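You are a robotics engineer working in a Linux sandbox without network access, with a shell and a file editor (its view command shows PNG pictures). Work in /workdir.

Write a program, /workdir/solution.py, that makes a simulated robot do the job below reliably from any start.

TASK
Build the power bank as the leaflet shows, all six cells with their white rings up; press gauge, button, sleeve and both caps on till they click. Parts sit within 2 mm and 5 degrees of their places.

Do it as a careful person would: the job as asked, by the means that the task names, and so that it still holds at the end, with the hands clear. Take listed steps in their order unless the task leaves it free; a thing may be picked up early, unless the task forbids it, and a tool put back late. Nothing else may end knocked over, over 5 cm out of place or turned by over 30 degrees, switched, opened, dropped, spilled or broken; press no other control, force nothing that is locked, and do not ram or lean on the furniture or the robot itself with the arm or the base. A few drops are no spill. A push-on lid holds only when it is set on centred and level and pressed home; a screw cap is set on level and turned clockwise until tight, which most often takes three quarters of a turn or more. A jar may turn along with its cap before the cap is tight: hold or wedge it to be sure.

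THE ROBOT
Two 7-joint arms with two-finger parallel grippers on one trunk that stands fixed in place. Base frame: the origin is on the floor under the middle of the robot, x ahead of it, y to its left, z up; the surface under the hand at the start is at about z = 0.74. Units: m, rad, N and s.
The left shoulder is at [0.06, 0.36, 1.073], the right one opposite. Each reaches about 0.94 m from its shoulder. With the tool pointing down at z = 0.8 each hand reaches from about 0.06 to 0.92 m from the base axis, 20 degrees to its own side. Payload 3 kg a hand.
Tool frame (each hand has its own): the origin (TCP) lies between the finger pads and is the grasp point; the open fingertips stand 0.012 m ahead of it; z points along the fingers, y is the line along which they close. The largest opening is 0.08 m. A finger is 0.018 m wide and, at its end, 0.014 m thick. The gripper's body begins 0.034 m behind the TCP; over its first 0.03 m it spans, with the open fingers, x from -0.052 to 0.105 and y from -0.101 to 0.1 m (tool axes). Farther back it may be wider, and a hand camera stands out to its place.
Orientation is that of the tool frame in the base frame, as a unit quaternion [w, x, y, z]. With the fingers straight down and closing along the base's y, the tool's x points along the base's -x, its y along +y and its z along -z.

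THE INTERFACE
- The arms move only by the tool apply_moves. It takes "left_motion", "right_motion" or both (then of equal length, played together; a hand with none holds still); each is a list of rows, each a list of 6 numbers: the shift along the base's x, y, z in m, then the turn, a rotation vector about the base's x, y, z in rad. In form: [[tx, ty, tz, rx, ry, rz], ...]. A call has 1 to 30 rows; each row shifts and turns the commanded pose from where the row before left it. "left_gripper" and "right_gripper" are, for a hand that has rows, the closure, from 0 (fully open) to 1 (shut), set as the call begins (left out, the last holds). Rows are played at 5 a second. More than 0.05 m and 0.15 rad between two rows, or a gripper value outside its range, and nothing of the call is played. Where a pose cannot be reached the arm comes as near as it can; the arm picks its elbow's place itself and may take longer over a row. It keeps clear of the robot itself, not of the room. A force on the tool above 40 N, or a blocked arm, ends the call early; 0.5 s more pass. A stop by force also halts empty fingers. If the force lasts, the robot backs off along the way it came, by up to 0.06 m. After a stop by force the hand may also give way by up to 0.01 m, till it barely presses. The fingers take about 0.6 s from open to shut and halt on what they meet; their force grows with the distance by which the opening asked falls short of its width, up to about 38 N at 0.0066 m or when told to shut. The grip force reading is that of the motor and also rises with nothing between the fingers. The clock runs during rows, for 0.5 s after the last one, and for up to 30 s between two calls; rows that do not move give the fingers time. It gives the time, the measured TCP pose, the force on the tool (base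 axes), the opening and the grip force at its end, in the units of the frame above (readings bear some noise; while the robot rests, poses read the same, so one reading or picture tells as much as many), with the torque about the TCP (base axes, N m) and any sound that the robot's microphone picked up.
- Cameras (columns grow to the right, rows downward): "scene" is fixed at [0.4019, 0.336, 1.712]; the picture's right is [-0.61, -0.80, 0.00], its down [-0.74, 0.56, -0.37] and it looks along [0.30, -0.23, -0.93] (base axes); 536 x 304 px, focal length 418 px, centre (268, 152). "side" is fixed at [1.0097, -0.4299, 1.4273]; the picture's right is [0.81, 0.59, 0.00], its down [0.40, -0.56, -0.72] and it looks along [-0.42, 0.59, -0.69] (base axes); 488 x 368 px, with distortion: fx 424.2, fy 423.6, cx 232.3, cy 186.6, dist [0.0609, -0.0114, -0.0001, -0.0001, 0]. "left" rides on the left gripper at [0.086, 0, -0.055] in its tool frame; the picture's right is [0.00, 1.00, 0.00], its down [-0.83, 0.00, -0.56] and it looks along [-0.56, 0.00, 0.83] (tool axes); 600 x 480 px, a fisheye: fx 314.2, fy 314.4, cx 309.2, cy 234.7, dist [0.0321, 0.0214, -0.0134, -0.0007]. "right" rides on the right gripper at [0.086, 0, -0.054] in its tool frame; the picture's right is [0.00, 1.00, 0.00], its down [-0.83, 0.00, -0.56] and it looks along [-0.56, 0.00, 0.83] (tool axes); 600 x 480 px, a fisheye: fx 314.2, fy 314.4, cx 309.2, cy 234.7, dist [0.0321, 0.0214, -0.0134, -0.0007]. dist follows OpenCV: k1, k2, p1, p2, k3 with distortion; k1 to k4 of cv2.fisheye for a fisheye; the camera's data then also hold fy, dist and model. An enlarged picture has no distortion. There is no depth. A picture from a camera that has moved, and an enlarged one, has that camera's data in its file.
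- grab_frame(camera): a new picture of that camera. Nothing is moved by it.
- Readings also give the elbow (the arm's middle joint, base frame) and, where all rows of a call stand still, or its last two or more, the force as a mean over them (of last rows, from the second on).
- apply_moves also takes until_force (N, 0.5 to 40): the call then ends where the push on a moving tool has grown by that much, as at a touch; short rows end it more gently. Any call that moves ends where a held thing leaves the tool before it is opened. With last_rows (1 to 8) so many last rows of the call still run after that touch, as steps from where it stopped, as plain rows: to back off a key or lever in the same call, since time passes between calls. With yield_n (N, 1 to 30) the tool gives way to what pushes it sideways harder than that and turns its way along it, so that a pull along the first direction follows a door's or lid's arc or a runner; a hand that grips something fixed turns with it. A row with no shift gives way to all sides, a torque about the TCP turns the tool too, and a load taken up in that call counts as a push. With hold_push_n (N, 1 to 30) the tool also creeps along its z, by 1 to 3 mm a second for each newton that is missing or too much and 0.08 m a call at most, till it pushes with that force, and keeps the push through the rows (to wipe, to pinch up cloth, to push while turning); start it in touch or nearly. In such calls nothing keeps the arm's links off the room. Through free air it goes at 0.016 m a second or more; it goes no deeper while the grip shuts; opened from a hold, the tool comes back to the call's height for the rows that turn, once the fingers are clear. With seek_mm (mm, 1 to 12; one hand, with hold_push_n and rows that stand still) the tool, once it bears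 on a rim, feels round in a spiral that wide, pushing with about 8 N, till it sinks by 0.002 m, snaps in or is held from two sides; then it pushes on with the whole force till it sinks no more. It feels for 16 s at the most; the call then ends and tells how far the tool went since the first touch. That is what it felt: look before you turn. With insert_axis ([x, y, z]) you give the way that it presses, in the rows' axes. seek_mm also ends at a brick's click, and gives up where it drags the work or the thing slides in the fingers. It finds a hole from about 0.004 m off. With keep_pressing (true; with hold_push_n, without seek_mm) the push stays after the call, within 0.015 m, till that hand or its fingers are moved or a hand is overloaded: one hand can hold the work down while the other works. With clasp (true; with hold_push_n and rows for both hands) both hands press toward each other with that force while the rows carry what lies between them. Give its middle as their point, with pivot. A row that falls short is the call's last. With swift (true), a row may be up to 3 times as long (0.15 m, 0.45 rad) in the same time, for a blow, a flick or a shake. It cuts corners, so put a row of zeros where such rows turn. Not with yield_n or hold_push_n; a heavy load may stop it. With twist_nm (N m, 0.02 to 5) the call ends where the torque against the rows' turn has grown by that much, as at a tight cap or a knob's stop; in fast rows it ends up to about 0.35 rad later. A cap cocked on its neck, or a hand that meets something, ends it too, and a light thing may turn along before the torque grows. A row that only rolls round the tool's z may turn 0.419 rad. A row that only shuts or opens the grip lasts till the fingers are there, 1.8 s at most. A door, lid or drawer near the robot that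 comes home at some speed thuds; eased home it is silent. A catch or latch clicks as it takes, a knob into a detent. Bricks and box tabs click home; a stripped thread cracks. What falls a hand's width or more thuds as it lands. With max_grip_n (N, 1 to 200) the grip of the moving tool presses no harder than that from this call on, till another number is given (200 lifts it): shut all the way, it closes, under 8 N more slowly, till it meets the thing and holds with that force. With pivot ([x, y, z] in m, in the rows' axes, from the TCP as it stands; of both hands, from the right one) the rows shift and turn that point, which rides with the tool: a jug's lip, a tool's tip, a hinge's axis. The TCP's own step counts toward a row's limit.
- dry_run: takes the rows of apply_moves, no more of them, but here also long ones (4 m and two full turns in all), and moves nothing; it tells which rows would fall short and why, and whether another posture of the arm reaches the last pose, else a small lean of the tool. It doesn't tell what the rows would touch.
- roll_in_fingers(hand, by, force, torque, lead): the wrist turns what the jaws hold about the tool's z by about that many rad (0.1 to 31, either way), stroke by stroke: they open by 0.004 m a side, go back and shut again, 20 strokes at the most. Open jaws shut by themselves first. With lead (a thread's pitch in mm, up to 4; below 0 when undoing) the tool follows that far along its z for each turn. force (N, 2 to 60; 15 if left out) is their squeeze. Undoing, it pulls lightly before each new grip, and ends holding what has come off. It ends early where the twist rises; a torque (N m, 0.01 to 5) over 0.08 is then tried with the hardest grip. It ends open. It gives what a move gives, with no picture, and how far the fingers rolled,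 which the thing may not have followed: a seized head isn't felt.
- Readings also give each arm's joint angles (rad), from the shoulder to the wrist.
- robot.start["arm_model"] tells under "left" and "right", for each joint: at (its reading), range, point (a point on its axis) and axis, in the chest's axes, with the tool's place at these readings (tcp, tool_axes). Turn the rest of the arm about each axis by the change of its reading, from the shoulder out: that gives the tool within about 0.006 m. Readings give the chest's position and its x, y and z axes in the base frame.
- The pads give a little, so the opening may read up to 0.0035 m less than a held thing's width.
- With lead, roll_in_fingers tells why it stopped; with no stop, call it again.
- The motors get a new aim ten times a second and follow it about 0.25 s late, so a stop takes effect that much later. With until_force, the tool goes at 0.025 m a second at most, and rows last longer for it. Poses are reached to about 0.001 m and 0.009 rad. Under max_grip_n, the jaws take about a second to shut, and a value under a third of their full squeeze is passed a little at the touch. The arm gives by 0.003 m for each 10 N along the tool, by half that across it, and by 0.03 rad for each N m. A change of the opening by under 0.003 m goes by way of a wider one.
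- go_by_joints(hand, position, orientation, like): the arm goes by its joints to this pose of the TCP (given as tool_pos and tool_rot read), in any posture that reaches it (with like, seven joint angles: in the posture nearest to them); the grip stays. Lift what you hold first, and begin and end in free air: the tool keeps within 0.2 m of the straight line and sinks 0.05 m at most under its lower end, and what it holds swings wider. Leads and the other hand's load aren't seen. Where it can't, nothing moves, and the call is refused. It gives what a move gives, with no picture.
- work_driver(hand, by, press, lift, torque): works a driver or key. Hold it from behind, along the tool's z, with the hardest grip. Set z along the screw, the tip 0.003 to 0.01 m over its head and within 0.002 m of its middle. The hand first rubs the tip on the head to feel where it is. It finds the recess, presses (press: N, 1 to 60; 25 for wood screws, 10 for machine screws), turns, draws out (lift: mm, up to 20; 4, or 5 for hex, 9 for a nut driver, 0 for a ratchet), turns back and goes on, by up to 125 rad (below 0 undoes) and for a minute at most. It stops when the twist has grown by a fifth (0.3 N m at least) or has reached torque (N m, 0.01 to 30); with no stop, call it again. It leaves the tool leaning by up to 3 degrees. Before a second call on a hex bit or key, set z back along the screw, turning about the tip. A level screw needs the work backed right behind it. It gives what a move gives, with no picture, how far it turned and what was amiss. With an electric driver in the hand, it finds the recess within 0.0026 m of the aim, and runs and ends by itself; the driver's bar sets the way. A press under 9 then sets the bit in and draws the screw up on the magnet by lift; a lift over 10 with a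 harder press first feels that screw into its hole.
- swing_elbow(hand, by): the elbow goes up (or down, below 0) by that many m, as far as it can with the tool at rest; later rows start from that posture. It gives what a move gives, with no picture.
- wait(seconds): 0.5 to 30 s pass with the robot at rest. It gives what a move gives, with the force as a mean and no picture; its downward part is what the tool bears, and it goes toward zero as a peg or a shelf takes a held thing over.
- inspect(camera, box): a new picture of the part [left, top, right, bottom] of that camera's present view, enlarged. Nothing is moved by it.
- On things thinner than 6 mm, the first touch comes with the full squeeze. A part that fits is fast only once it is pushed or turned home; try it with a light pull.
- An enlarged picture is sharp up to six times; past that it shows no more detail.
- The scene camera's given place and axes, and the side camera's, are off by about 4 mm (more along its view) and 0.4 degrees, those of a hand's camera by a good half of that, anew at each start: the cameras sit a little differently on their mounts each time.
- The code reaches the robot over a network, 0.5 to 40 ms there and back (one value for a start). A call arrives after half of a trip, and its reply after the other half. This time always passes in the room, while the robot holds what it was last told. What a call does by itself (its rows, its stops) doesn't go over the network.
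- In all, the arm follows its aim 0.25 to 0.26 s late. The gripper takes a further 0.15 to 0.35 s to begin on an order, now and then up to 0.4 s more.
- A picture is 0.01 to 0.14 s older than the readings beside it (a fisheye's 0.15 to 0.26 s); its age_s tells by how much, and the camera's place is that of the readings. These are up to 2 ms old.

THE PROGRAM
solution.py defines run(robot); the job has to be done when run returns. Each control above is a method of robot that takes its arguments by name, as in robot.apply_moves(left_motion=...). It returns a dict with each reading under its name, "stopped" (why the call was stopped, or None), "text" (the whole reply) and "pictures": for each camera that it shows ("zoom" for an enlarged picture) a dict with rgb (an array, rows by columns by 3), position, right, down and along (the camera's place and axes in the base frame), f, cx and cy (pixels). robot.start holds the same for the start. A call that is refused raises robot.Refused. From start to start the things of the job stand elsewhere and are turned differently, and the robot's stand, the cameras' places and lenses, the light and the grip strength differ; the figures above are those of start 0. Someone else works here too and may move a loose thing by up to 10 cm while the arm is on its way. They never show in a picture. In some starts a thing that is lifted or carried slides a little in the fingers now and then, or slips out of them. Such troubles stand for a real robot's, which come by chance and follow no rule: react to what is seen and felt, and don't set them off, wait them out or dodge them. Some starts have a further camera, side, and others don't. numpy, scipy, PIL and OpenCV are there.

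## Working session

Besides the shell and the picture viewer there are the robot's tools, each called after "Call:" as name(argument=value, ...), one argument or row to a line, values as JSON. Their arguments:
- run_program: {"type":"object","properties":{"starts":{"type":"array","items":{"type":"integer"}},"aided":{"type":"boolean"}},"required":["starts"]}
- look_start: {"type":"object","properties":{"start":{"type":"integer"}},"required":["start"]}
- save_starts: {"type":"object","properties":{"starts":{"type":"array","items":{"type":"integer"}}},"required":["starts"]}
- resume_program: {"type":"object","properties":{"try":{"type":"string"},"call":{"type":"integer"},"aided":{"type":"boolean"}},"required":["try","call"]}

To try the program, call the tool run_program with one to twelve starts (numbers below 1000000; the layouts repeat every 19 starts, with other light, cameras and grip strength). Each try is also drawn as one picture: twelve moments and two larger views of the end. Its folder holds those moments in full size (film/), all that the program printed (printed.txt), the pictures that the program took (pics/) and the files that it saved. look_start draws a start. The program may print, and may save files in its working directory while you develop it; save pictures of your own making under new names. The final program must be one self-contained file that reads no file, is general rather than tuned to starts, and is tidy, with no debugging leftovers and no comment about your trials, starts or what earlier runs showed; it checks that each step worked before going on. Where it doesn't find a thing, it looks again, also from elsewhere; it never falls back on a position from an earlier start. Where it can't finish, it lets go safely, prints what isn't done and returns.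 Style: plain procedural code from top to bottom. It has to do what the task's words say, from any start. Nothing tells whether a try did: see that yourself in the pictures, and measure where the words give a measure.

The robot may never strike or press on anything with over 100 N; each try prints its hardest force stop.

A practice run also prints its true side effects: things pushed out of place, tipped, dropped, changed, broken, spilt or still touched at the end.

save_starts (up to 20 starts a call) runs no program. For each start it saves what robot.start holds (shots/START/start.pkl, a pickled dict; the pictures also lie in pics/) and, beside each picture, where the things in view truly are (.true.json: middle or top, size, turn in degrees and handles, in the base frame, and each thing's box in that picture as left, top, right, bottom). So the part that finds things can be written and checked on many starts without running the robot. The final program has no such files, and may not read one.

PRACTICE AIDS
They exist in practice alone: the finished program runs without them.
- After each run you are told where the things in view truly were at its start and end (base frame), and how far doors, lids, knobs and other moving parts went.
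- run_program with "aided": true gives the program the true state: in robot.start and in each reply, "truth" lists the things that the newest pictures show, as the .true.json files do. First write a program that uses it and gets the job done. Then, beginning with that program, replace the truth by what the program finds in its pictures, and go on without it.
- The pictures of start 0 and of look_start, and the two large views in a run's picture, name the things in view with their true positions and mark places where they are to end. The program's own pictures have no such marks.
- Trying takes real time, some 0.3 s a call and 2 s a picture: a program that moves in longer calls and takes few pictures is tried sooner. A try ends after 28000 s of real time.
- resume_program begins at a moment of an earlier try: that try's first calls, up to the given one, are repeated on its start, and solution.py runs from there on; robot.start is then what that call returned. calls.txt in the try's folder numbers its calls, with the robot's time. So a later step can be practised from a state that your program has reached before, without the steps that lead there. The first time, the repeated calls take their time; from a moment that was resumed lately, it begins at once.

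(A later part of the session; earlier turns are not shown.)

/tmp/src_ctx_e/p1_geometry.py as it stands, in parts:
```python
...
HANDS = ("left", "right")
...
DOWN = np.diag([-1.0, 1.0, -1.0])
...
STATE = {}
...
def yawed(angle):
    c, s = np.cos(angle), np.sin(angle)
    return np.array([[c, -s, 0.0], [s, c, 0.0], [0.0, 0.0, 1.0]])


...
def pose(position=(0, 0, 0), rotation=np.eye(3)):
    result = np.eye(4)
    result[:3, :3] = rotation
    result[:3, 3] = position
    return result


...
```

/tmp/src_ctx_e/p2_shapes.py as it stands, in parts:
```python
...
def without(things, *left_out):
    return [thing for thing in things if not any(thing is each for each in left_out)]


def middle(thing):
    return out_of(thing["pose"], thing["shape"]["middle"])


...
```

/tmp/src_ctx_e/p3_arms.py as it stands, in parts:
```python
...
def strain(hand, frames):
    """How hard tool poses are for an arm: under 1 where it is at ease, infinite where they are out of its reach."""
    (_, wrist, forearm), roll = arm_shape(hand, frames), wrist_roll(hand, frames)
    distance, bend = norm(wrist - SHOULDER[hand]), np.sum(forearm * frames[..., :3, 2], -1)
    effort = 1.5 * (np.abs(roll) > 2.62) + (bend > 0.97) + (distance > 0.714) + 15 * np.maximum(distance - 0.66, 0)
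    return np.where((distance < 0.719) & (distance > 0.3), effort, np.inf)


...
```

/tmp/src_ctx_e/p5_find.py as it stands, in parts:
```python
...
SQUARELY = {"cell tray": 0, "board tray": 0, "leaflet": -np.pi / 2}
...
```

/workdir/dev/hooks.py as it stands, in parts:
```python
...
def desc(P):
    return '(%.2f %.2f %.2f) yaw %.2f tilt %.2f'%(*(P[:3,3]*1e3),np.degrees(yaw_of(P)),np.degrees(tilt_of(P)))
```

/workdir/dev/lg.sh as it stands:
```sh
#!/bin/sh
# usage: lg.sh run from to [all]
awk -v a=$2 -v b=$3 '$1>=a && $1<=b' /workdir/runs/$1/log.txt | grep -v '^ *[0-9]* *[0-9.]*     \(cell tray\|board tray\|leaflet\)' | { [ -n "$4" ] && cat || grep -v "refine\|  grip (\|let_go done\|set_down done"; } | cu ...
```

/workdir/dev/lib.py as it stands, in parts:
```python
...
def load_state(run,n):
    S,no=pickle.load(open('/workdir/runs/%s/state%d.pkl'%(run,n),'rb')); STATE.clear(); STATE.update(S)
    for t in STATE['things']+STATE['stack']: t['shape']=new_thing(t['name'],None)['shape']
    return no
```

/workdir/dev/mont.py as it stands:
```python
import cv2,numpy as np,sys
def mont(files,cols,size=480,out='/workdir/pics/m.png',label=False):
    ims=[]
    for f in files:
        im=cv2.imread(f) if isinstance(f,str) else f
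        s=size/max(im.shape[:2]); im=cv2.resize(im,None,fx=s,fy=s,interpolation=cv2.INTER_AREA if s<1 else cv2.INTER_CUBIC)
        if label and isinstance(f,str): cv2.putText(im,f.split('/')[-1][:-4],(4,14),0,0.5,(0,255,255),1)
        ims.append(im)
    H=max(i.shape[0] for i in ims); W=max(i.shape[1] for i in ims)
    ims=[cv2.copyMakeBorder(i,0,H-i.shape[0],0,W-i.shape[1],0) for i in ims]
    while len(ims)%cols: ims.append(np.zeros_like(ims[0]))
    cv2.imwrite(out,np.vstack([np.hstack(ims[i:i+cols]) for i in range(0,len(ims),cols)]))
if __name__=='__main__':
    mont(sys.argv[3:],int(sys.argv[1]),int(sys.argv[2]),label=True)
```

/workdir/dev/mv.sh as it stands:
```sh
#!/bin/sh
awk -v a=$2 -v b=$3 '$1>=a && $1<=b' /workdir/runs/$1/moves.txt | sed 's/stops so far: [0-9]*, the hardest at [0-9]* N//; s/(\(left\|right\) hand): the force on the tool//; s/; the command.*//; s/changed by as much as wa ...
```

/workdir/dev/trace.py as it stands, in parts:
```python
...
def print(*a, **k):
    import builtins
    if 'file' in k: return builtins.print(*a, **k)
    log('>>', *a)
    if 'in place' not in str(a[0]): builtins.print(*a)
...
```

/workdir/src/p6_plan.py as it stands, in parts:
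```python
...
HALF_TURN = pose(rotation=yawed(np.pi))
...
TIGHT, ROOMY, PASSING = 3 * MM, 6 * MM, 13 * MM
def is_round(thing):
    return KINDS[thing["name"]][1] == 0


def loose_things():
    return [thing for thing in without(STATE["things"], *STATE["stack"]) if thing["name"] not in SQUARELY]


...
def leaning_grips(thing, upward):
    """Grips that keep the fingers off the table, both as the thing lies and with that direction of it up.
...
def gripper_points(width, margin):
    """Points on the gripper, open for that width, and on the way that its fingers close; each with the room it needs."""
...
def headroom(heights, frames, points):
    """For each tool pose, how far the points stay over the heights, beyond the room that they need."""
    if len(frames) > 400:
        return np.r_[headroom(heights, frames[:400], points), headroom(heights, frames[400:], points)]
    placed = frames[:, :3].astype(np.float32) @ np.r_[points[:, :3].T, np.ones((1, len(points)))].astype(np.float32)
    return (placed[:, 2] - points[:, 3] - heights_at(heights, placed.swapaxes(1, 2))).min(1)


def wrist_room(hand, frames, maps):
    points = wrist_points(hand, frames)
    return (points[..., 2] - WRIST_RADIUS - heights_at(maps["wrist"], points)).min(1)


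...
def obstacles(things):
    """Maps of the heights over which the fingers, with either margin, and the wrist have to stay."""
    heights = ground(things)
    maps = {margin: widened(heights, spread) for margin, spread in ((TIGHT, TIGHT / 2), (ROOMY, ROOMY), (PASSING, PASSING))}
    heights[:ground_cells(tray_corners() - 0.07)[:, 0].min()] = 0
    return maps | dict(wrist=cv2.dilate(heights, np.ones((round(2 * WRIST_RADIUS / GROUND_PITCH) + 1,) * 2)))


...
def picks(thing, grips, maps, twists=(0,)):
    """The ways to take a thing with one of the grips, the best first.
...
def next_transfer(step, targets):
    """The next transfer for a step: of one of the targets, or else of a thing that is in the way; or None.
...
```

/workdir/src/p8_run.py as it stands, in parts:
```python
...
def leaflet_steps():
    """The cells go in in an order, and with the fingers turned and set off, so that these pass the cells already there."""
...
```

Call:
run_program(
  starts=[114,118,120,122,123,127,128,129],
  aided=true,
)

```text
start 114: the program ran to its end; ended at 1168 s after 842 calls; force stops 0; side effects: none; picture: runs/034_start114/film.png
truly, at the start (base frame, m): case foot middle [0.766, 0.156, 0.745], turned -105.0 degrees; green contact board middle [0.785, 0.255, 0.755], turned -90.0 degrees; grey cell spacer middle [0.662, 0.203, 0.75], turned 123.0 degrees; red cell spacer middle [0.839, 0.408, 0.753], turned -96.0 degrees; round cell middle [0.836, 0.164, 0.772], turned 121.0 degrees; round cell middle [0.804, 0.336, 0.777], turned 125.0 degrees; round cell middle [0.867, 0.334, 0.769], turned 69.0 degrees; round cell middle [0.678, 0.477, 0.772], turned -52.0 degrees; round cell middle [0.618, 0.431, 0.777], turned 89.0 degrees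; round cell middle [0.636, 0.134, 0.772], turned -62.0 degrees; yellow contact board middle [0.625, 0.052, 0.755], turned -90.0 degrees; blue power board middle [0.587, -0.125, 0.751], turned 158.0 degrees; charge gauge middle [0.742, -0.187, 0.745], turned -71.0 degrees; orange button middle [0.687, -0.184, 0.745], turned 44.0 degrees; case sleeve middle [0.816, 0.068, 0.784], turned 4.0 degrees; top cap middle [0.832, -0.111, 0.748], turned 77.0 degrees
truly, at the end (base frame, m): case foot middle [0.668, -0.087, 0.75], turned -120.0 degrees; green contact board middle [0.669, -0.088, 0.75], turned 60.0 degrees; grey cell spacer middle [0.668, -0.087, 0.756], turned 60.0 degrees; red cell spacer middle [0.668, -0.087, 0.817], turned -120.0 degrees; round cell middle [0.656, -0.068, 0.784], turned 67.0 degrees; round cell middle [0.645, -0.086, 0.784], turned 92.0 degrees; round cell middle [0.692, -0.089, 0.784], turned -65.0 degrees; round cell middle [0.663, -0.096, 0.784], turned -179.0 degrees; round cell middle [0.681, -0.107, 0.784], turned 49.0 degrees; round cell middle [0.674, -0.078, 0.784], turned -160.0 degrees; yellow contact board middle [0.668, -0.087, 0.819], turned -120.0 degrees; blue power board middle [0.668, -0.087, 0.826], turned 60.0 degrees; charge gauge middle [0.668, -0.087, 0.826], turned -120.0 degrees; orange button middle [0.688, -0.099, 0.829], turned -45.0 degrees; case sleeve middle [0.668, -0.087, 0.789], turned 60.0 degrees; top cap middle [0.668, -0.087, 0.829], turned 60.0 degrees
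Trouble with the gauge: the gauge has moved.
The power bank is built.

start 118: the program ran to its end; ended at 1167 s after 834 calls; force stops 1, the hardest at 40 N; side effects: none; picture: runs/034_start118/film.png
truly, at the start (base frame, m): case foot middle [0.809, 0.166, 0.745], turned -89.0 degrees; green contact board middle [0.785, 0.255, 0.755], turned -90.0 degrees; grey cell spacer middle [0.786, 0.513, 0.746], turned 72.0 degrees; red cell spacer middle [0.709, 0.428, 0.753], turned -120.0 degrees; round cell middle [0.583, 0.507, 0.772], turned 124.0 degrees; round cell middle [0.648, 0.151, 0.772], turned 68.0 degrees; round cell middle [0.723, 0.307, 0.777], turned -12.0 degrees; round cell middle [0.587, 0.291, 0.777], turned -167.0 degrees; round cell middle [0.819, 0.41, 0.777], turned -74.0 degrees; round cell middle [0.934, 0.398, 0.772], turned -137.0 degrees; yellow contact board middle [0.651, 0.067, 0.755], turned -92.0 degrees; blue power board middle [0.632, -0.116, 0.76], turned 11.0 degrees; charge gauge middle [0.78, 0.016, 0.75], turned -111.0 degrees; orange button middle [0.83, -0.087, 0.75], turned -22.0 degrees; case sleeve middle [0.716, -0.194, 0.78], turned 180.0 degrees; top cap middle [0.595, -0.107, 0.747], turned -133.0 degrees
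truly, at the end (base frame, m): case foot middle [0.729, -0.058, 0.75], turned -136.0 degrees; green contact board middle [0.73, -0.059, 0.75], turned -136.0 degrees; grey cell spacer middle [0.729, -0.058, 0.756], turned 44.0 degrees; red cell spacer middle [0.729, -0.058, 0.817], turned -136.0 degrees; round cell middle [0.707, -0.05, 0.784], turned 65.0 degrees; round cell middle [0.736, -0.051, 0.784], turned 78.0 degrees; round cell middle [0.736, -0.08, 0.784], turned -123.0 degrees; round cell middle [0.722, -0.065, 0.784], turned -116.0 degrees; round cell middle [0.722, -0.035, 0.784], turned 123.0 degrees; round cell middle [0.751, -0.066, 0.784], turned 147.0 degrees; yellow contact board middle [0.73, -0.058, 0.819], turned -136.0 degrees; blue power board middle [0.73, -0.058, 0.826], turned 45.0 degrees; charge gauge middle [0.73, -0.058, 0.827], turned -136.0 degrees; orange button middle [0.746, -0.074, 0.829], turned -56.0 degrees; case sleeve middle [0.729, -0.058, 0.789], turned 44.0 degrees; top cap middle [0.729, -0.058, 0.829], turned 44.0 degrees
Trouble with the cell: the cell is not between the fingers.
Trouble with the button: the right arm fell short.
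The power bank is built.

start 120: the program ran to its end; ended at 1313 s after 965 calls; force stops 0; side effects: none; picture: runs/034_start120/film.png
truly, at the start (base frame, m): case foot middle [0.758, 0.145, 0.745], turned -113.0 degrees; green contact board middle [0.785, 0.255, 0.755], turned -90.0 degrees; grey cell spacer middle [0.785, 0.332, 0.751], turned -90.0 degrees; red cell spacer middle [0.807, 0.436, 0.753], turned 77.0 degrees; round cell middle [0.553, 0.367, 0.772], turned -81.0 degrees; round cell middle [0.683, 0.503, 0.772], turned -15.0 degrees; round cell middle [0.615, 0.168, 0.772], turned -178.0 degrees; round cell middle [0.683, 0.119, 0.772], turned -121.0 degrees; round cell middle [0.715, 0.485, 0.749], turned 174.0 degrees; round cell middle [0.723, 0.345, 0.777], turned 140.0 degrees; yellow contact board middle [0.635, 0.045, 0.755], turned -90.0 degrees; blue power board middle [0.635, 0.033, 0.761], turned 18.0 degrees; charge gauge middle [0.856, -0.005, 0.746], turned 66.0 degrees; orange button middle [0.571, -0.076, 0.745], turned -115.0 degrees; case sleeve middle [0.862, -0.16, 0.783], turned 76.0 degrees; top cap middle [0.759, -0.04, 0.749], turned -141.0 degrees
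truly, at the end (base frame, m): case foot middle [0.657, -0.087, 0.75], turned 178.0 degrees; green contact board middle [0.657, -0.087, 0.75], turned 177.0 degrees; grey cell spacer middle [0.657, -0.087, 0.756], turned 178.0 degrees; red cell spacer middle [0.656, -0.087, 0.817], turned -2.0 degrees; round cell middle [0.647, -0.065, 0.784], turned -171.0 degrees; round cell middle [0.668, -0.066, 0.784], turned 14.0 degrees; round cell middle [0.645, -0.107, 0.784], turned 106.0 degrees; round cell middle [0.667, -0.088, 0.784], turned -103.0 degrees; round cell middle [0.666, -0.108, 0.784], turned 60.0 degrees; round cell middle [0.646, -0.086, 0.784], turned 141.0 degrees; yellow contact board middle [0.656, -0.087, 0.819], turned -2.0 degrees; blue power board middle [0.657, -0.087, 0.826], turned -2.0 degrees; charge gauge middle [0.657, -0.087, 0.826], turned -3.0 degrees; orange button middle [0.656, -0.11, 0.829], turned -167.0 degrees; case sleeve middle [0.657, -0.087, 0.789], turned 178.0 degrees; top cap middle [0.657, -0.087, 0.829], turned -2.0 degrees
The power bank is built.

start 122: the program ran to its end; ended at 1111 s after 821 calls; force stops 0; side effects: none; picture: runs/034_start122/film.png
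truly, at the start (base frame, m): case foot middle [0.806, 0.15, 0.745], turned 109.0 degrees; green contact board middle [0.785, 0.255, 0.755], turned -90.0 degrees; grey cell spacer middle [0.737, 0.323, 0.751], turned -85.0 degrees; red cell spacer middle [0.79, 0.519, 0.748], turned 9.0 degrees; round cell middle [0.669, 0.435, 0.777], turned 19.0 degrees; round cell middle [0.721, 0.228, 0.777], turned 61.0 degrees; round cell middle [0.787, 0.399, 0.777], turned -69.0 degrees; round cell middle [0.696, 0.189, 0.772], turned -97.0 degrees; round cell middle [0.627, 0.51, 0.772], turned 19.0 degrees; round cell middle [0.574, 0.14, 0.772], turned -155.0 degrees; yellow contact board middle [0.622, 0.04, 0.755], turned -88.0 degrees; blue power board middle [0.64, 0.143, 0.746], turned -167.0 degrees; charge gauge middle [0.594, -0.213, 0.745], turned -62.0 degrees; orange button middle [0.584, 0.181, 0.745], turned 123.0 degrees; case sleeve middle [0.751, -0.214, 0.78], turned 75.0 degrees; top cap middle [0.701, -0.086, 0.749], turned -35.0 degrees
truly, at the end (base frame, m): case foot middle [0.612, -0.102, 0.75], turned 0.0 degrees; green contact board middle [0.612, -0.102, 0.75], turned 0.0 degrees; grey cell spacer middle [0.612, -0.102, 0.756], turned 180.0 degrees; red cell spacer middle [0.612, -0.102, 0.817], turned 179.0 degrees; round cell middle [0.623, -0.101, 0.784], turned 13.0 degrees; round cell middle [0.602, -0.123, 0.784], turned -20.0 degrees; round cell middle [0.602, -0.081, 0.784], turned -164.0 degrees; round cell middle [0.623, -0.123, 0.784], turned -123.0 degrees; round cell middle [0.602, -0.101, 0.784], turned 2.0 degrees; round cell middle [0.623, -0.08, 0.784], turned -84.0 degrees; yellow contact board middle [0.612, -0.102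, 0.819], turned 180.0 degrees; blue power board middle [0.612, -0.102, 0.826], turned 179.0 degrees; charge gauge middle [0.612, -0.102, 0.826], turned -1.0 degrees; orange button middle [0.612, -0.059, 0.752], turned 10.0 degrees; case sleeve middle [0.751, -0.214, 0.78], turned 75.0 degrees; top cap middle [0.701, -0.086, 0.749], turned -35.0 degrees
Trouble with the button: the button is not between the fingers.
Trouble with the button: there is no way to take the button.
Trouble with the button: there is no way to take the button.
Trouble with the button: there is no way to take the button.
Trouble with the button: there is no way to take the button.
Trouble with the button: there is no way to take the button.
Trouble with the button: there is no way to take the button.
Not done: button, sleeve, top cap, dust cap.

start 123: the program ran to its end; ended at 1787 s after 1404 calls; force stops 9, the hardest at 40 N; side effects: none; picture: runs/034_start123/film.png
truly, at the start (base frame, m): case foot middle [0.78, 0.176, 0.745], turned -103.0 degrees; green contact board middle [0.79, 0.27, 0.755], turned -92.0 degrees; grey cell spacer middle [0.773, 0.327, 0.751], turned 86.0 degrees; red cell spacer middle [0.853, 0.431, 0.753], turned -152.0 degrees; round cell middle [0.673, 0.182, 0.772], turned 94.0 degrees; round cell middle [0.552, 0.349, 0.772], turned -22.0 degrees; round cell middle [0.779, 0.424, 0.777], turned 79.0 degrees; round cell middle [0.675, 0.134, 0.772], turned -129.0 degrees; round cell middle [0.713, 0.5, 0.772], turned 6.0 degrees; round cell middle [0.601, 0.186, 0.772], turned 75.0 degrees; yellow contact board middle [0.635, 0.045, 0.755], turned -90.0 degrees; blue power board middle [0.577, -0.163, 0.749], turned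 50.0 degrees; charge gauge middle [0.884, -0.116, 0.745], turned 49.0 degrees; orange button middle [0.699, 0.001, 0.75], turned -45.0 degrees; case sleeve middle [0.734, -0.089, 0.785], turned -134.0 degrees; top cap middle [0.754, 0.069, 0.749], turned -2.0 degrees
truly, at the end (base frame, m): case foot middle [0.789, 0.172, 0.745], turned -45.0 degrees; green contact board middle [0.788, 0.171, 0.745], turned -45.0 degrees; grey cell spacer middle [0.789, 0.172, 0.751], turned -45.0 degrees; red cell spacer middle [0.789, 0.172, 0.812], turned -45.0 degrees; round cell middle [0.782, 0.15, 0.779], turned 23.0 degrees; round cell middle [0.797, 0.194, 0.779], turned 19.0 degrees; round cell middle [0.767, 0.165, 0.779], turned 124.0 degrees; round cell middle [0.811, 0.18, 0.779], turned -101.0 degrees; round cell middle [0.797, 0.165, 0.779], turned -52.0 degrees; round cell middle [0.782, 0.18, 0.779], turned 45.0 degrees; yellow contact board middle [0.789, 0.172, 0.814], turned -46.0 degrees; blue power board middle [0.789, 0.171, 0.821], turned 135.0 degrees; charge gauge middle [0.789, 0.171, 0.822], turned 134.0 degrees; orange button middle [0.806, 0.188, 0.824], turned 37.0 degrees; case sleeve middle [0.789, 0.172, 0.784], turned -45.0 degrees; top cap middle [0.79, 0.171, 0.828], turned -45.0 degrees
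Trouble with the grey: the grey has moved.
Trouble with the top cap: the top cap is not between the fingers.
Trouble with the top cap: the top cap swings in the fingers.
Trouble with the top cap: the fingers missed the top cap.
Trouble with the top cap: the top cap is not between the fingers.
Not done: a joint has not clicked.
The power bank is built.

start 127: the program ran to its end; ended at 1584 s after 1168 calls; force stops 0; side effects: none; picture: runs/034_start127/film.png
truly, at the start (base frame, m): case foot middle [0.784, 0.164, 0.745], turned 78.0 degrees; green contact board middle [0.785, 0.255, 0.755], turned -90.0 degrees; grey cell spacer middle [0.628, 0.146, 0.746], turned 157.0 degrees; red cell spacer middle [0.626, 0.493, 0.748], turned -58.0 degrees; round cell middle [0.562, 0.227, 0.772], turned -21.0 degrees; round cell middle [0.701, 0.44, 0.777], turned 11.0 degrees; round cell middle [0.696, 0.132, 0.772], turned -12.0 degrees; round cell middle [0.867, 0.282, 0.769], turned -12.0 degrees; round cell middle [0.834, 0.351, 0.777], turned 10.0 degrees; round cell middle [0.778, 0.307, 0.777], turned -116.0 degrees; yellow contact board middle [0.635, 0.045, 0.755], turned -90.0 degrees; blue power board middle [0.679, -0.076, 0.756], turned 179.0 degrees; charge gauge middle [0.569, -0.138, 0.748], turned 179.0 degrees; orange button middle [0.564, 0.043, 0.745], turned 133.0 degrees; case sleeve middle [0.829, 0.011, 0.785], turned -176.0 degrees; top cap middle [0.727, 0.062, 0.749], turned -180.0 degrees
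truly, at the end (base frame, m): case foot middle [0.78, 0.153, 0.745], turned 76.0 degrees; green contact board middle [0.78, 0.153, 0.745], turned -104.0 degrees; grey cell spacer middle [0.78, 0.153, 0.751], turned 76.0 degrees; red cell spacer middle [0.78, 0.153, 0.812], turned -104.0 degrees; round cell middle [0.797, 0.138, 0.779], turned -23.0 degrees; round cell middle [0.757, 0.148, 0.779], turned -15.0 degrees; round cell middle [0.782, 0.163, 0.779], turned -96.0 degrees; round cell middle [0.802, 0.158, 0.779], turned 95.0 degrees; round cell middle [0.762, 0.168, 0.779], turned -54.0 degrees; round cell middle [0.777, 0.143, 0.779], turned 151.0 degrees; yellow contact board middle [0.78, 0.152, 0.814], turned -104.0 degrees; blue power board middle [0.78, 0.153, 0.821], turned 76.0 degrees; charge gauge middle [0.78, 0.153, 0.821], turned -104.0 degrees; orange button middle [0.802, 0.147, 0.824], turned 115.0 degrees; case sleeve middle [0.78, 0.153, 0.784], turned 76.0 degrees; top cap middle [0.78, 0.153, 0.824], turned 76.0 degrees
Trouble with the red: the red has moved.
Trouble with the gauge: there is no way to take the gauge.
Trouble with the gauge: the gauge has moved.
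Trouble with the gauge: there is no way to take the gauge.
Trouble with the gauge: there is no way to take the gauge.
Trouble with the gauge: there is no way to take the gauge.
The power bank is built.

start 128: the program ran to its end; ended at 1268 s after 942 calls; force stops 0; side effects: none; picture: runs/034_start128/film.png
truly, at the start (base frame, m): case foot middle [0.746, 0.221, 0.745], turned -86.0 degrees; green contact board middle [0.785, 0.305, 0.755], turned -90.0 degrees; grey cell spacer middle [0.605, 0.533, 0.748], turned -137.0 degrees; red cell spacer middle [0.578, 0.315, 0.753], turned -3.0 degrees; round cell middle [0.617, 0.18, 0.772], turned -168.0 degrees; round cell middle [0.695, 0.403, 0.777], turned 85.0 degrees; round cell middle [0.754, 0.526, 0.772], turned -15.0 degrees; round cell middle [0.806, 0.554, 0.772], turned -179.0 degrees; round cell middle [0.819, 0.408, 0.777], turned -49.0 degrees; round cell middle [0.822, 0.175, 0.772], turned -9.0 degrees; yellow contact board middle [0.635, 0.095, 0.755], turned -90.0 degrees; blue power board middle [0.808, -0.038, 0.758], turned -131.0 degrees; charge gauge middle [0.77, 0.145, 0.748], turned -87.0 degrees; case sleeve middle [0.803, 0.059, 0.785], turned 103.0 degrees; top cap middle [0.824, -0.124, 0.746], turned 66.0 degrees; dust cap middle [0.636, -0.09, 0.753], turned 66.0 degrees
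truly, at the end (base frame, m): case foot middle [0.709, -0.037, 0.75], turned -91.0 degrees; green contact board middle [0.709, -0.037, 0.75], turned -91.0 degrees; grey cell spacer middle [0.71, -0.037, 0.756], turned -91.0 degrees; red cell spacer middle [0.71, -0.037, 0.817], turned -91.0 degrees; round cell middle [0.71, -0.027, 0.784], turned 123.0 degrees; round cell middle [0.71, -0.048, 0.784], turned -7.0 degrees; round cell middle [0.689, -0.048, 0.784], turned -34.0 degrees; round cell middle [0.689, -0.027, 0.784], turned 124.0 degrees; round cell middle [0.73, -0.048, 0.784], turned -57.0 degrees; round cell middle [0.73, -0.027, 0.784], turned -134.0 degrees; yellow contact board middle [0.709, -0.037, 0.819], turned -92.0 degrees; blue power board middle [0.71, -0.037, 0.826], turned 89.0 degrees; charge gauge middle [0.71, -0.037, 0.826], turned 89.0 degrees; orange button middle [0.708, 0.023, 0.75], turned -82.0 degrees; case sleeve middle [0.67, 0.163, 0.783], turned 63.0 degrees; top cap middle [0.824, -0.124, 0.746], turned 66.0 degrees
Trouble with the blue: the sleeve is not between the fingers.
Trouble with the button: the button was not found.
Trouble with the button: the button is not between the fingers.
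Trouble with the button: there is no way to take the button.
Trouble with the button: there is no way to take the button.
Trouble with the button: there is no way to take the button.
Trouble with the button: there is no way to take the button.
Trouble with the button: there is no way to take the button.
Not done: button, sleeve, top cap, dust cap.

start 129: the program ran to its end; ended at 1200 s after 930 calls; force stops 0; side effects: none; picture: runs/034_start129/film.png
truly, at the start (base frame, m): case foot middle [0.634, 0.142, 0.745], turned 11.0 degrees; green contact board middle [0.785, 0.255, 0.755], turned -90.0 degrees; grey cell spacer middle [0.734, 0.502, 0.746], turned -153.0 degrees; red cell spacer middle [0.834, 0.436, 0.753], turned 76.0 degrees; round cell middle [0.709, 0.184, 0.749], turned -148.0 degrees; round cell middle [0.57, 0.345, 0.772], turned 151.0 degrees; round cell middle [0.712, 0.391, 0.777], turned 92.0 degrees; round cell middle [0.902, 0.441, 0.772], turned 125.0 degrees; round cell middle [0.586, 0.225, 0.777], turned -96.0 degrees; round cell middle [0.78, 0.17, 0.772], turned -26.0 degrees; yellow contact board middle [0.635, 0.045, 0.755], turned -90.0 degrees; blue power board middle [0.672, 0.125, 0.754], turned -90.0 degrees; charge gauge middle [0.766, -0.178, 0.745], turned -141.0 degrees; orange button middle [0.689, -0.1, 0.75], turned 10.0 degrees; case sleeve middle [0.799, 0.075, 0.785], turned 179.0 degrees; top cap middle [0.677, -0.203, 0.744], turned -98.0 degrees
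truly, at the end (base frame, m): case foot middle [0.636, 0.168, 0.745], turned 91.0 degrees; green contact board middle [0.636, 0.168, 0.745], turned -88.0 degrees; grey cell spacer middle [0.636, 0.168, 0.751], turned 91.0 degrees; red cell spacer middle [0.636, 0.168, 0.812], turned 91.0 degrees; round cell middle [0.636, 0.179, 0.779], turned 101.0 degrees; round cell middle [0.657, 0.158, 0.779], turned 111.0 degrees; round cell middle [0.636, 0.158, 0.779], turned 5.0 degrees; round cell middle [0.615, 0.158, 0.779], turned -166.0 degrees; round cell middle [0.657, 0.179, 0.779], turned -81.0 degrees; round cell middle [0.615, 0.179, 0.779], turned -15.0 degrees; yellow contact board middle [0.636, 0.169, 0.814], turned -90.0 degrees; blue power board middle [0.635, 0.169, 0.821], turned -89.0 degrees; charge gauge middle [0.635, 0.169, 0.821], turned -88.0 degrees; orange button middle [0.612, 0.168, 0.824], turned 0.0 degrees; case sleeve middle [0.636, 0.168, 0.784], turned -89.0 degrees; top cap middle [0.636, 0.168, 0.824], turned -88.0 degrees
Trouble with the foot: the blue is not between the fingers.
Trouble with the green: the green has slid in the fingers.
While clearing the hands: there is no free place for the green.
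While clearing the hands: there is no free place for the green.
While clearing the hands: there is no free place for the green.
The power bank is built.
```

```bash
cd /workdir; for s in 114 118 120 122 123 127 128 129; do echo "-- $s"; grep -E ">> (Trouble|While|Not)|END|REFUSED" runs/034_start$s/log.txt | cut -c1-110; done
```

```text
-- 114
 541  738.2 >> Trouble with the gauge: the gauge has moved.
 842 1167.9 END real 886
-- 118
 361  490.1 >> Trouble with the cell: the cell is not between the fingers.
 673  934.5 >> Trouble with the button: the right arm fell short.
 834 1167.2 END real 831
-- 120
 965 1313.3 END real 1019
-- 122
 527  696.6 >> Trouble with the button: the button is not between the fingers.
 579  766.1 >> Trouble with the button: there is no way to take the button.
 625  831.0 >> Trouble with the button: there is no way to take the button.
 674  900.1 >> Trouble with the button: there is no way to take the button.
 720  965.8 >> Trouble with the button: there is no way to take the button.
 768 1033.2 >> Trouble with the button: there is no way to take the button.
 819 1103.5 >> Trouble with the button: there is no way to take the button.
 821 1111.5 >> Not done: button, sleeve, top cap, dust cap.
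 821 1111.5 END real 850
-- 123
 113  136.6 >> Trouble with the grey: the grey has moved.
 709  931.4 >> Trouble with the top cap: the top cap is not between the fingers.
 773 1017.4 >> Trouble with the top cap: the top cap swings in the fingers.
 834 1095.7 >> Trouble with the top cap: the fingers missed the top cap.
 900 1189.5 >> Trouble with the top cap: the top cap is not between the fingers.
1352 1712.8   >> Not done: a joint has not clicked.
1404 1786.9 END real 2155
-- 127
 481  644.4 >> Trouble with the red: the red has moved.
 656  869.4 >> Trouble with the gauge: there is no way to take the gauge.
 734  992.9 >> Trouble with the gauge: the gauge has moved.
 790 1071.7 >> Trouble with the gauge: there is no way to take the gauge.
 847 1152.3 >> Trouble with the gauge: there is no way to take the gauge.
 902 1230.0 >> Trouble with the gauge: there is no way to take the gauge.
1168 1584.2 END real 1140
-- 128
 506  647.6 >> Trouble with the blue: the sleeve is not between the fingers.
 649  852.1 >> Trouble with the button: the button was not found.
 709  938.4 >> Trouble with the button: the button is not between the fingers.
 758 1004.2 >> Trouble with the button: there is no way to take the button.
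 804 1069.2 >> Trouble with the button: there is no way to take the button.
 852 1135.5 >> Trouble with the button: there is no way to take the button.
 897 1199.0 >> Trouble with the button: there is no way to take the button.
 940 1260.5 >> Trouble with the button: there is no way to take the button.
 942 1267.6 >> Not done: button, sleeve, top cap, dust cap.
 942 1267.6 END real 1027
-- 129
  80  105.7 >> Trouble with the foot: the blue is not between the fingers.
 176  229.4 >> Trouble with the green: the green has slid in the fingers.
 177  231.3   >> While clearing the hands: there is no free place for the green.
 178  233.1   >> While clearing the hands: there is no free place for the green.
 179  235.0   >> While clearing the hands: there is no free place for the green.
 930 1199.6 END real 861
```

```bash
cd /workdir && W=150 dev/lg.sh 034_start122 505 582 | grep -v "^ *[0-9]* *[0-9.]* *\(cell\|green\|grey\|red\|yellow\|leaflet\)"; W=130 dev/mv.sh 034_start122 515 528;  W=130 dev/mv.sh 034_start128 695 710; ls runs/034_start12[28]/*.pkl
```

```text
 510  671.9 CHECK_STACK blue (611.81 -102.57 819.54) yaw 179.30 tilt 0.07 err [-0.2 -0.6 -0.1] yaw 0.3 T0 flat  0.2s
 513  678.2 EXAMINE button (583.88 180.83 739.80) yaw -20.68 tilt 0.00 err [-0.1 -0.2  0.1] yaw 36.3 T0 flat  0.0s
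 513  678.2 PLAN button : button left seat cost -0.2 from (583.88 180.83 739.80) yaw -20.68 tilt 0.00 to (612.10 -79.58 824.35) yaw -90.70 tilt 0.07 w
 525  690.8 TAKE button (584.08 181.30 751.79) yaw -20.98 tilt 0.12 err [ 1.1 -0.7  0.1] yaw 36.0 T0 flat  0.1s
 527  696.6   ## heard: thud
 527  696.6   TROUBLE in aim the button is not between the fingers
 527  696.6 AIM button (612.58 -80.44 845.99) yaw -90.49 tilt 0.36 err [  0.6 -21.4  99.3] yaw 79.5 T74 flat  0.0s
 527  696.6 >> Trouble with the button: the button is not between the fingers.
 529  702.1 clear_hands done 
 540  717.0   unwind done 
 574  750.5 SURVEY 7s 20
 574  750.5     foot (612.61 -101.25 745.26) yaw -1.07 tilt 0.12 0.62
 574  750.5     blue (612.65 -101.33 819.54) yaw 178.95 tilt 0.07 0.94
 574  750.5     gauge (612.65 -101.25 821.26) yaw 178.85 tilt 0.06 0.58
 574  750.5     sleeve (751.95 -214.59 740.00) yaw 74.84 tilt 0.01 0.87
 574  750.5     button (613.86 -52.79 752.87) yaw -10.36 tilt 85.20 0.40
 574  750.5     top cap (701.39 -85.71 743.43) yaw -35.50 tilt 2.32 0.62
 574  750.5     dust cap (709.75 141.09 742.05) yaw 114.47 tilt 0.41 0.68
 574  750.5 ==== STEP 13 button real 599
 574  750.5 NO PLAN button 0.3s
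 575  758.5   unwind done 
 579  766.1   EXAMINE button (611.98 -52.44 750.05) yaw 98.11 tilt 90.00 err [ 0.7  1.3 -1.9] yaw 88.1 T74 flat  0.1s
 579  766.1 examine_anyhow done 
 579  766.1 NO PLAN button 0.4s
 579  766.1 >> Trouble with the button: there is no way to take the button.
 581  774.1 clear_hands done 
 516  680.3 l move<travel<take 7 (585.50 182.20 772.30) yaw -20.51 tilt 0.11 F [0.9 0.  0.8] gap 21.6/0 q0.6 
 518  682.0 l move<take 5 (585.20 181.90 765.60) yaw -20.51 tilt 0.11 F [ 0.2 -0.3  0.8] gap 21.6/0 q0.6 
 519  682.9 l settle<take 2 (584.90 180.50 765.40) yaw -20.51 tilt 0.11 F [ 0.2  0.5 -0.2] gap 21.6/0 q0.6 
 520  684.2 l move<take 4 (586.00 181.00 757.20) yaw -20.51 tilt 0.16 F [-0.1  0.7 -0.6] gap 21.6/0 q0.6 
 521  685.1 l settle<take 2 (584.40 180.90 756.00) yaw -20.51 tilt 0.16 F [-0.9  0.2  0.1] gap 21.6/0 q0.6 
 522  686.1 l settle<take 2 (584.40 181.00 754.60) yaw -20.98 tilt 0.11 F [-0.4  0.1 -0.8] gap 21.6/0 q0.6 
 523  688.0 l take 5 (584.90 180.60 754.80) yaw -20.98 tilt 0.11 F [-0.4 -0.4  0. ] gap 8.8/23 q0.6 
 524  689.3 l lower<take 8 (584.70 180.90 754.50) yaw -21.09 tilt 0.11 F [0.1 0.3 0.9] gap 8.8/23 q0.6 stopped in row 4  F
 525  690.8 l move<take 5 (583.90 181.40 766.50) yaw -20.98 tilt 0.11 F [ 0.6  0.4 -0.1] gap 8.8/23 q0.6 
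 526  692.0 l move<travel<aim<insert 3 (584.00 181.50 770.60) yaw -21.09 tilt 0.11 F [-0.3 -0.2  1.3] gap 8.8/23 q0.6 
 527  696.6 l move<travel<aim<insert 20 (612.50 -80.20 860.70) yaw -90.49 tilt 0.36 F [ 0.6 -0.9  0.7] gap 0.0/18 q0.7 heard: thud
 528  697.7 l move<travel<go_home<clear_hands 3 (612.20 -79.30 884.20) yaw -90.49 tilt 0.23 F [-0.1 -0.5  0.3] gap 0.0/18 q0.7 
 698  920.2 r move<travel<take 7 (824.80 -51.10 778.10) yaw 168.42 tilt 15.06 F [ 0.2  0.9 -0.2] gap 21.7/0 q0.4 
 700  921.8 r move<take 5 (825.30 -51.10 771.20) yaw 169.00 tilt 15.04 F [ 0.2 -0.1 -0.6] gap 21.7/0 q0.4 
 701  922.7 r settle<take 2 (824.00 -51.50 770.60) yaw 169.00 tilt 15.04 F [-0.6 -0.1 -0.5] gap 21.7/0 q0.4 
 702  924.0 r move<take 4 (824.10 -51.60 763.80) yaw 169.00 tilt 15.04 F [ 0.5 -0.5 -0.4] gap 21.7/0 q0.4 
 703  924.9 r settle<take 2 (824.00 -51.70 762.60) yaw 168.89 tilt 14.97 F [-0.7  0.4  0.4] gap 21.7/0 q0.4 
 704  925.8 r settle<take 2 (824.10 -51.80 761.30) yaw 168.89 tilt 14.97 F [-0.3 -0.4 -0.2] gap 21.7/0 q0.4 
 705  927.7 r take 5 (824.40 -52.10 761.80) yaw 168.89 tilt 15.01 F [0.2 0.6 0.2] gap 8.8/37 q0.4 
 706  929.2 r lower<take 8 (824.40 -52.10 761.30) yaw 168.89 tilt 15.01 F [ 1.1 -0.1  0.5] gap 8.8/36 q0.4 stopped in row 5  F
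 707  930.7 r move<take 5 (824.60 -51.80 772.80) yaw 168.89 tilt 15.01 F [ 0.  -0.6 -0.3] gap 8.8/36 q0.4 
 708  932.0 r move<travel<set_down 4 (824.60 -51.40 805.60) yaw 168.89 tilt 15.01 F [0.9 0.2 0.2] gap 8.8/36 q0.4 
 709  938.4 r move<travel<set_down 30 (701.60 30.20 831.40) yaw -0.23 tilt 9.00 F [ 0.6  0.  -0.9] gap 0.0/28 q0.7 stopped in row 
 710  939.8 r move<travel<go_home<clear_hands 4 (701.50 30.60 856.30) yaw -0.23 tilt 9.00 F [ 1.4  0.4 -0.4] gap 0.0/28 q0.7 
runs/034_start122/state117.pkl
runs/034_start122/state177.pkl
runs/034_start122/state209.pkl
runs/034_start122/state241.pkl
runs/034_start122/state272.pkl
runs/034_start122/state303.pkl
runs/034_start122/state335.pkl
runs/034_start122/state366.pkl
runs/034_start122/state399.pkl
runs/034_start122/state430.pkl
runs/034_start122/state464.pkl
runs/034_start122/state47.pkl
runs/034_start122/state504.pkl
runs/034_start122/state574.pkl
runs/034_start122/state620.pkl
runs/034_start122/state668.pkl
runs/034_start122/state716.pkl
runs/034_start122/state74.pkl
runs/034_start122/state763.pkl
runs/034_start122/state815.pkl
runs/034_start128/state158.pkl
runs/034_start128/state189.pkl
runs/034_start128/state220.pkl
runs/034_start128/state266.pkl
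runs/034_start128/state298.pkl
runs/034_start128/state329.pkl
runs/034_start128/state376.pkl
runs/034_start128/state426.pkl
runs/034_start128/state45.pkl
runs/034_start128/state456.pkl
runs/034_start128/state489.pkl
runs/034_start128/state547.pkl
runs/034_start128/state612.pkl
runs/034_start128/state649.pkl
runs/034_start128/state690.pkl
runs/034_start128/state72.pkl
runs/034_start128/state750.pkl
runs/034_start128/state799.pkl
runs/034_start128/state844.pkl
runs/034_start128/state892.pkl
runs/034_start128/state936.pkl
```

```bash
cd /workdir && sed -n '/^def gripper_boxes/,$p' src/p2*.py; cat > dev/n10.py <<'EOF'
exec(open('/workdir/dev/lib.py').read())
def why(run,n):
    no=load_state(run,n)
    steps=leaflet_steps(); st=steps[no]
    T=[t for t in loose_things() if t['name']==st['name']]
    print(next_transfer(st,T) is not None)
    th=T[0]; print(desc(th['pose']),middle(th),th['pose'][:3,2])
    for t in STATE['things']:
        if t['name'] not in('cell','green','grey','red','yellow'): print(t['name'],np.round(middle(t)*1e3),end='; ')
    print()
    for lab,things in (('all',STATE['things']),('stack only',[t for t in STATE['things'] if t['name'] in SQUARELY]+STATE['stack'])):
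      maps=obstacles(without(things,th)); rows=[]
      G=leaning_grips(th,th['pose'][2,:3])
      print(lab,'grips',len(G),'picks',len(picks(th,G,maps)))
      for g in G:
        for flip in (np.eye(4),HALF_TURN):
          for a in (np.arange(24)*np.pi/12 if is_round(th) and th['pose'][2,2]>.95 else [0]):
            F=th['pose']@pose(rotation=yawed(a))@g['tool']@flip
            hr=headroom(maps[TIGHT],F[None],gripper_points(g['width'],TIGHT))[0]
            rows.append((hr,desc(F@pose(rotation=DOWN)),[(round(float(strain(h,F)),1),round(wrist_room(h,F[None],maps)[0]*1e3)) for h in HANDS]))
      for r in sorted(rows,key=lambda r:-r[0])[:6]: print('  %.1f'%(r[0]*1e3),*r[1:])
why(sys.argv[1],int(sys.argv[2]))
EOF
python3 dev/n10.py 034_start122 620; python3 dev/n10.py 034_start128 799
```

```text
def gripper_boxes(gap):
    """The gripper as boxes in the tool frame, each as its low and its high corner; y counts both ways."""
    side = gap / 2 / MM
    return MM * np.array([[(-9, side, -8), (9, side + 14, 12)], [(-10.5, side, -20), (10.5, side + 20, -8)],
                          [(-10.5, side, -36), (10.5, side + 26, -20)], [(-24, -1, -42), (24, 102, -34)],
                          [(-33, -1, -110), (33, 103, -42)], [(-54, -1, -90), (-24, 18, -44)],
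                          [(24, -1, -110), (112, 18, -46)], [(-48, -1, -260), (48, 48, -90)]])


def box_distance(boxes, points):
    """How far points of the tool frame lie outside the nearest of these boxes; below zero within one."""
    x, y, z = points[..., 0], np.abs(points[..., 1]), points[..., 2]
    nearest = np.full(x.shape, np.inf)
    for low, high in boxes:
        beyond = np.maximum(np.maximum(np.maximum(low[0] - x, x - high[0]), np.maximum(low[1] - y, y - high[1])),
                            np.maximum(low[2] - z, z - high[2]))
        nearest = np.minimum(nearest, beyond)
    return nearest


False
(613.06 -53.89 751.66) yaw 91.55 tilt 81.13 [ 0.61 -0.06  0.75] [ 0.03 -0.99  0.15]
foot [ 613. -102.  750.]; blue [ 613. -102.  826.]; gauge [ 613. -102.  826.]; cell tray [709. 330. 749.]; board tray [700. -32. 748.]; leaflet [951. 171. 870.]; sleeve [ 752. -215.  780.]; button [613. -59. 752.]; top cap [702. -86. 748.]; dust cap [709. 141. 749.]; 
all grips 48 picks 0
  -6.0 (612.95 -49.81 762.93) yaw 91.55 tilt 23.87 [(0.0, 128), (0.0, 91)]
  -6.0 (612.95 -49.81 762.93) yaw -88.45 tilt 23.87 [(0.0, 128), (1.5, 91)]
  -11.9 (613.00 -51.47 763.30) yaw 91.55 tilt 16.37 [(0.0, 134), (0.0, 88)]
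  -11.9 (613.00 -51.47 763.30) yaw -88.45 tilt 16.37 [(0.0, 134), (1.5, 88)]
  -25.5 (613.05 -53.30 761.94) yaw 91.55 tilt 8.87 [(1.5, 81), (0.0, 81)]
  -25.5 (613.05 -53.30 761.94) yaw -88.45 tilt 8.87 [(0.0, 81), (1.5, 81)]
stack only grips 48 picks 0
  -6.0 (612.95 -49.81 762.93) yaw 91.55 tilt 23.87 [(0.0, 128), (0.0, 91)]
  -6.0 (612.95 -49.81 762.93) yaw -88.45 tilt 23.87 [(0.0, 128), (1.5, 91)]
  -11.9 (613.00 -51.47 763.30) yaw 91.55 tilt 16.37 [(0.0, 134), (0.0, 88)]
  -11.9 (613.00 -51.47 763.30) yaw -88.45 tilt 16.37 [(0.0, 134), (1.5, 88)]
  -25.5 (613.05 -53.30 761.94) yaw 91.55 tilt 8.87 [(1.5, 81), (0.0, 81)]
  -25.5 (613.05 -53.30 761.94) yaw -88.45 tilt 8.87 [(0.0, 81), (1.5, 81)]
False
(714.09 23.77 753.76) yaw 10.85 tilt 105.29 [0.71 0.02 0.75] [-0.95 -0.18 -0.26]
foot [710. -37. 750.]; blue [710. -37. 826.]; gauge [710. -37. 826.]; cell tray [710. 380. 749.]; board tray [711.  20. 748.]; leaflet [947. 186. 870.]; sleeve [671. 162. 785.]; button [709.  23. 752.]; top cap [ 824. -124.  747.]; dust cap [637. -90. 754.]; 
all grips 57 picks 0
  -27.3 (714.82 23.91 766.88) yaw 10.85 tilt 52.21 [(inf, -22), (inf, -22)]
  -27.5 (711.05 23.19 767.58) yaw 10.85 tilt 29.71 [(inf, 95), (inf, 97)]
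  -27.5 (711.05 23.19 767.58) yaw -169.15 tilt 29.71 [(inf, 95), (inf, 97)]
  -30.2 (712.97 23.56 767.22) yaw 10.85 tilt 37.21 [(inf, 84), (inf, 84)]
  -30.2 (712.97 23.56 767.22) yaw -169.15 tilt 37.21 [(inf, 84), (inf, 84)]
  -30.3 (712.84 23.53 765.98) yaw 10.85 tilt 14.71 [(0.5, 75), (inf, 75)]
stack only grips 57 picks 0
  -27.3 (714.82 23.91 766.88) yaw 10.85 tilt 52.21 [(inf, -22), (inf, -22)]
  -27.5 (711.05 23.19 767.58) yaw 10.85 tilt 29.71 [(inf, 142), (inf, 97)]
  -27.5 (711.05 23.19 767.58) yaw -169.15 tilt 29.71 [(inf, 142), (inf, 97)]
  -30.2 (712.97 23.56 767.22) yaw 10.85 tilt 37.21 [(inf, 84), (inf, 84)]
  -30.2 (712.97 23.56 767.22) yaw -169.15 tilt 37.21 [(inf, 84), (inf, 84)]
  -30.3 (712.84 23.53 765.98) yaw 10.85 tilt 14.71 [(0.5, 75), (inf, 75)]
```

```bash
cd /workdir && W=170 dev/lg.sh 034_start123 690 1130 | grep -v "^ *[0-9]* *[0-9.]*     \(cell\|green\|grey\|red\|yellow\|leaflet\|blue\|gauge\|button\|foot\|board\|dust\)" | grep -v "unwind\|clear_hands" | cut -c1-200 | head -70
```

```text
 691  906.9 AIM top cap (783.73 169.51 837.45) yaw 136.75 tilt 0.42 err [-1.2  0.5 -0.6] yaw -0.2 T1 flat  0.2s
 707  927.4 feel_in done False
 709  931.4   TROUBLE in check_stack the top cap is not between the fingers
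 709  931.4 CHECK_STACK sleeve (784.06 170.02 744.15) yaw 135.30 tilt 0.29 err [-0.7 -0.   0.1] yaw 0.3 T0 flat  0.1s
 709  931.4 >> Trouble with the top cap: the top cap is not between the fingers.
 753  982.6 SURVEY 8s 20
 753  982.6     sleeve (785.25 171.10 744.15) yaw 135.71 tilt 0.29 0.91
 753  982.6     top cap (708.45 131.86 736.32) yaw 48.27 tilt 1.59 0.53
 753  982.6 ==== STEP 15 top cap real 800
 753  982.6 PLAN top cap : top cap left stage cost 2.8 from (708.45 131.86 736.32) yaw 48.27 tilt 1.59 to (621.75 -92.25 744.97) yaw 0.00 tilt 0.00 w 52 m 0.006 tool (691
 759  999.3   choose top cap (708.35 131.71 737.07) yaw 48.35 tilt 1.05
 759  999.3 EXAMINE top cap (708.35 131.71 737.07) yaw 48.35 tilt 1.05 err [ 0.4  0.6 -2.9] yaw 0.3 T180 flat  0.2s
 759  999.3 PLAN top cap : top cap left stage cost 2.5 from (708.35 131.71 737.07) yaw 48.35 tilt 1.05 to (621.75 -92.25 744.97) yaw 0.00 tilt 0.00 w 52 m 0.006 tool (691
 773 1017.4   TROUBLE in take the top cap swings in the fingers
 773 1017.4 TAKE top cap (711.70 135.11 741.39) yaw 65.51 tilt 0.42 err [-2.3  4.1  1.4] yaw 6.5 T180 flat  0.2s
 773 1017.4 >> Trouble with the top cap: the top cap swings in the fingers.
 818 1067.0 SURVEY 7s 20
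 818 1067.0     sleeve (785.41 171.23 744.15) yaw 136.24 tilt 0.29 0.91
 818 1067.0     top cap (714.02 131.43 736.92) yaw 59.09 tilt 3.13 0.55
 818 1067.0 ==== STEP 15 top cap real 858
 818 1067.0 PLAN top cap : top cap left stage cost 3.3 from (714.02 131.43 736.92) yaw 59.09 tilt 3.13 to (621.75 -92.25 744.96) yaw -90.00 tilt 0.00 w 73 m 0.006 tool (7
 825 1085.1   choose top cap (712.43 130.80 737.35) yaw 59.12 tilt 1.27
 825 1085.1 EXAMINE top cap (712.43 130.80 737.35) yaw 59.12 tilt 1.27 err [-1.5 -0.2 -2.6] yaw 0.1 T180 flat  0.2s
 825 1085.1 PLAN top cap : top cap left stage cost 2.2 from (712.43 130.80 737.35) yaw 59.12 tilt 1.27 to (621.75 -92.25 744.96) yaw 0.00 tilt 0.00 w 52 m 0.006 tool (695
 834 1095.7   TROUBLE in take the fingers missed the top cap
 834 1095.7 TAKE top cap (709.43 131.34 739.94) yaw 58.92 tilt 0.12 err [-4.6  2.3 -0.1] yaw -1.1 T180 flat  0.1s
 834 1095.7 >> Trouble with the top cap: the fingers missed the top cap.
 879 1147.8 SURVEY 7s 20
 879 1147.8     sleeve (785.52 170.93 744.16) yaw 136.11 tilt 0.29 0.91
 879 1147.8     top cap (714.02 129.36 736.75) yaw 60.16 tilt 2.18 0.59
 879 1147.8 ==== STEP 15 top cap real 911
 879 1147.8 PLAN top cap : top cap left stage cost 3.3 from (714.02 129.36 736.75) yaw 60.16 tilt 2.18 to (621.75 -90.75 744.96) yaw -90.00 tilt 0.00 w 73 m 0.006 tool (7
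 886 1166.2   choose top cap (712.25 129.11 737.66) yaw 60.71 tilt 1.45
 886 1166.2 EXAMINE top cap (712.25 129.11 737.66) yaw 60.71 tilt 1.45 err [-1.7  0.  -2.3] yaw 0.7 T180 flat  0.2s
 886 1166.2 PLAN top cap : top cap left stage cost 2.4 from (712.25 129.11 737.66) yaw 60.71 tilt 1.45 to (621.75 -90.75 744.96) yaw 180.00 tilt 0.00 w 52 m 0.003 tool (6
 898 1182.8 TAKE top cap (709.49 128.58 746.28) yaw 60.21 tilt 1.91 err [-1.4  0.5 -5.7] yaw 0.2 T180 flat  0.2s
 900 1189.5   TROUBLE in set_down the top cap is not between the fingers
 900 1189.5 >> Trouble with the top cap: the top cap is not between the fingers.
 942 1236.2 SURVEY 7s 20
 942 1236.2     sleeve (785.19 171.21 744.16) yaw 135.73 tilt 0.30 0.91
 942 1236.2     top cap (650.36 -28.26 748.98) yaw 150.06 tilt 0.84 0.48
 942 1236.2 ==== STEP 15 top cap real 969
 942 1236.2 PLAN top cap : top cap left seat cost 0.9 from (650.36 -28.26 748.98) yaw 150.06 tilt 0.84 to (785.58 171.17 820.16) yaw 135.73 tilt 0.30 w 73 m 0.006 tool (6
 946 1246.9 CHECK_STACK sleeve (785.47 169.70 744.16) yaw 136.43 tilt 0.30 err [ 0.7 -0.3  0.2] yaw 1.4 T0 flat  0.2s
 948 1249.7   choose top cap (649.87 -28.62 749.87) yaw 150.15 tilt 0.33
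 948 1249.7 EXAMINE top cap (649.87 -28.62 749.87) yaw 150.15 tilt 0.33 err [-0.2  0.4 -4.1] yaw 0.2 T180   0.1s
 948 1249.7 PLAN top cap : top cap left seat cost 0.9 from (649.87 -28.62 749.87) yaw 150.15 tilt 0.33 to (785.87 169.65 820.16) yaw 136.43 tilt 0.30 w 73 m 0.006 tool (6
 957 1259.1 TAKE top cap (649.38 -28.26 761.22) yaw 150.20 tilt 0.42 err [ 0.4 -0.3 -3.8] yaw 0.2 T180   0.1s
 964 1268.1 AIM top cap (785.50 169.48 837.77) yaw 136.41 tilt 0.18 err [-0.5 -0.5 -4.2] yaw 0.4 T180   0.2s
 966 1272.8 feel_in done True
 997 1310.3   press_home done 0.8279
1000 1312.3   SITS_RIGHT top cap (787.82 171.87 820.18) yaw 135.14 tilt 0.19 err [-0.2  0.9 -3.8] yaw 0.1 T180  True 0.4s
1025 1340.6   press_home done 0.8283
1058 1375.1   press_home done 0.8279
1099 1416.6   press_home done 0.828
1121 1444.4   grip_sleeve done 
```

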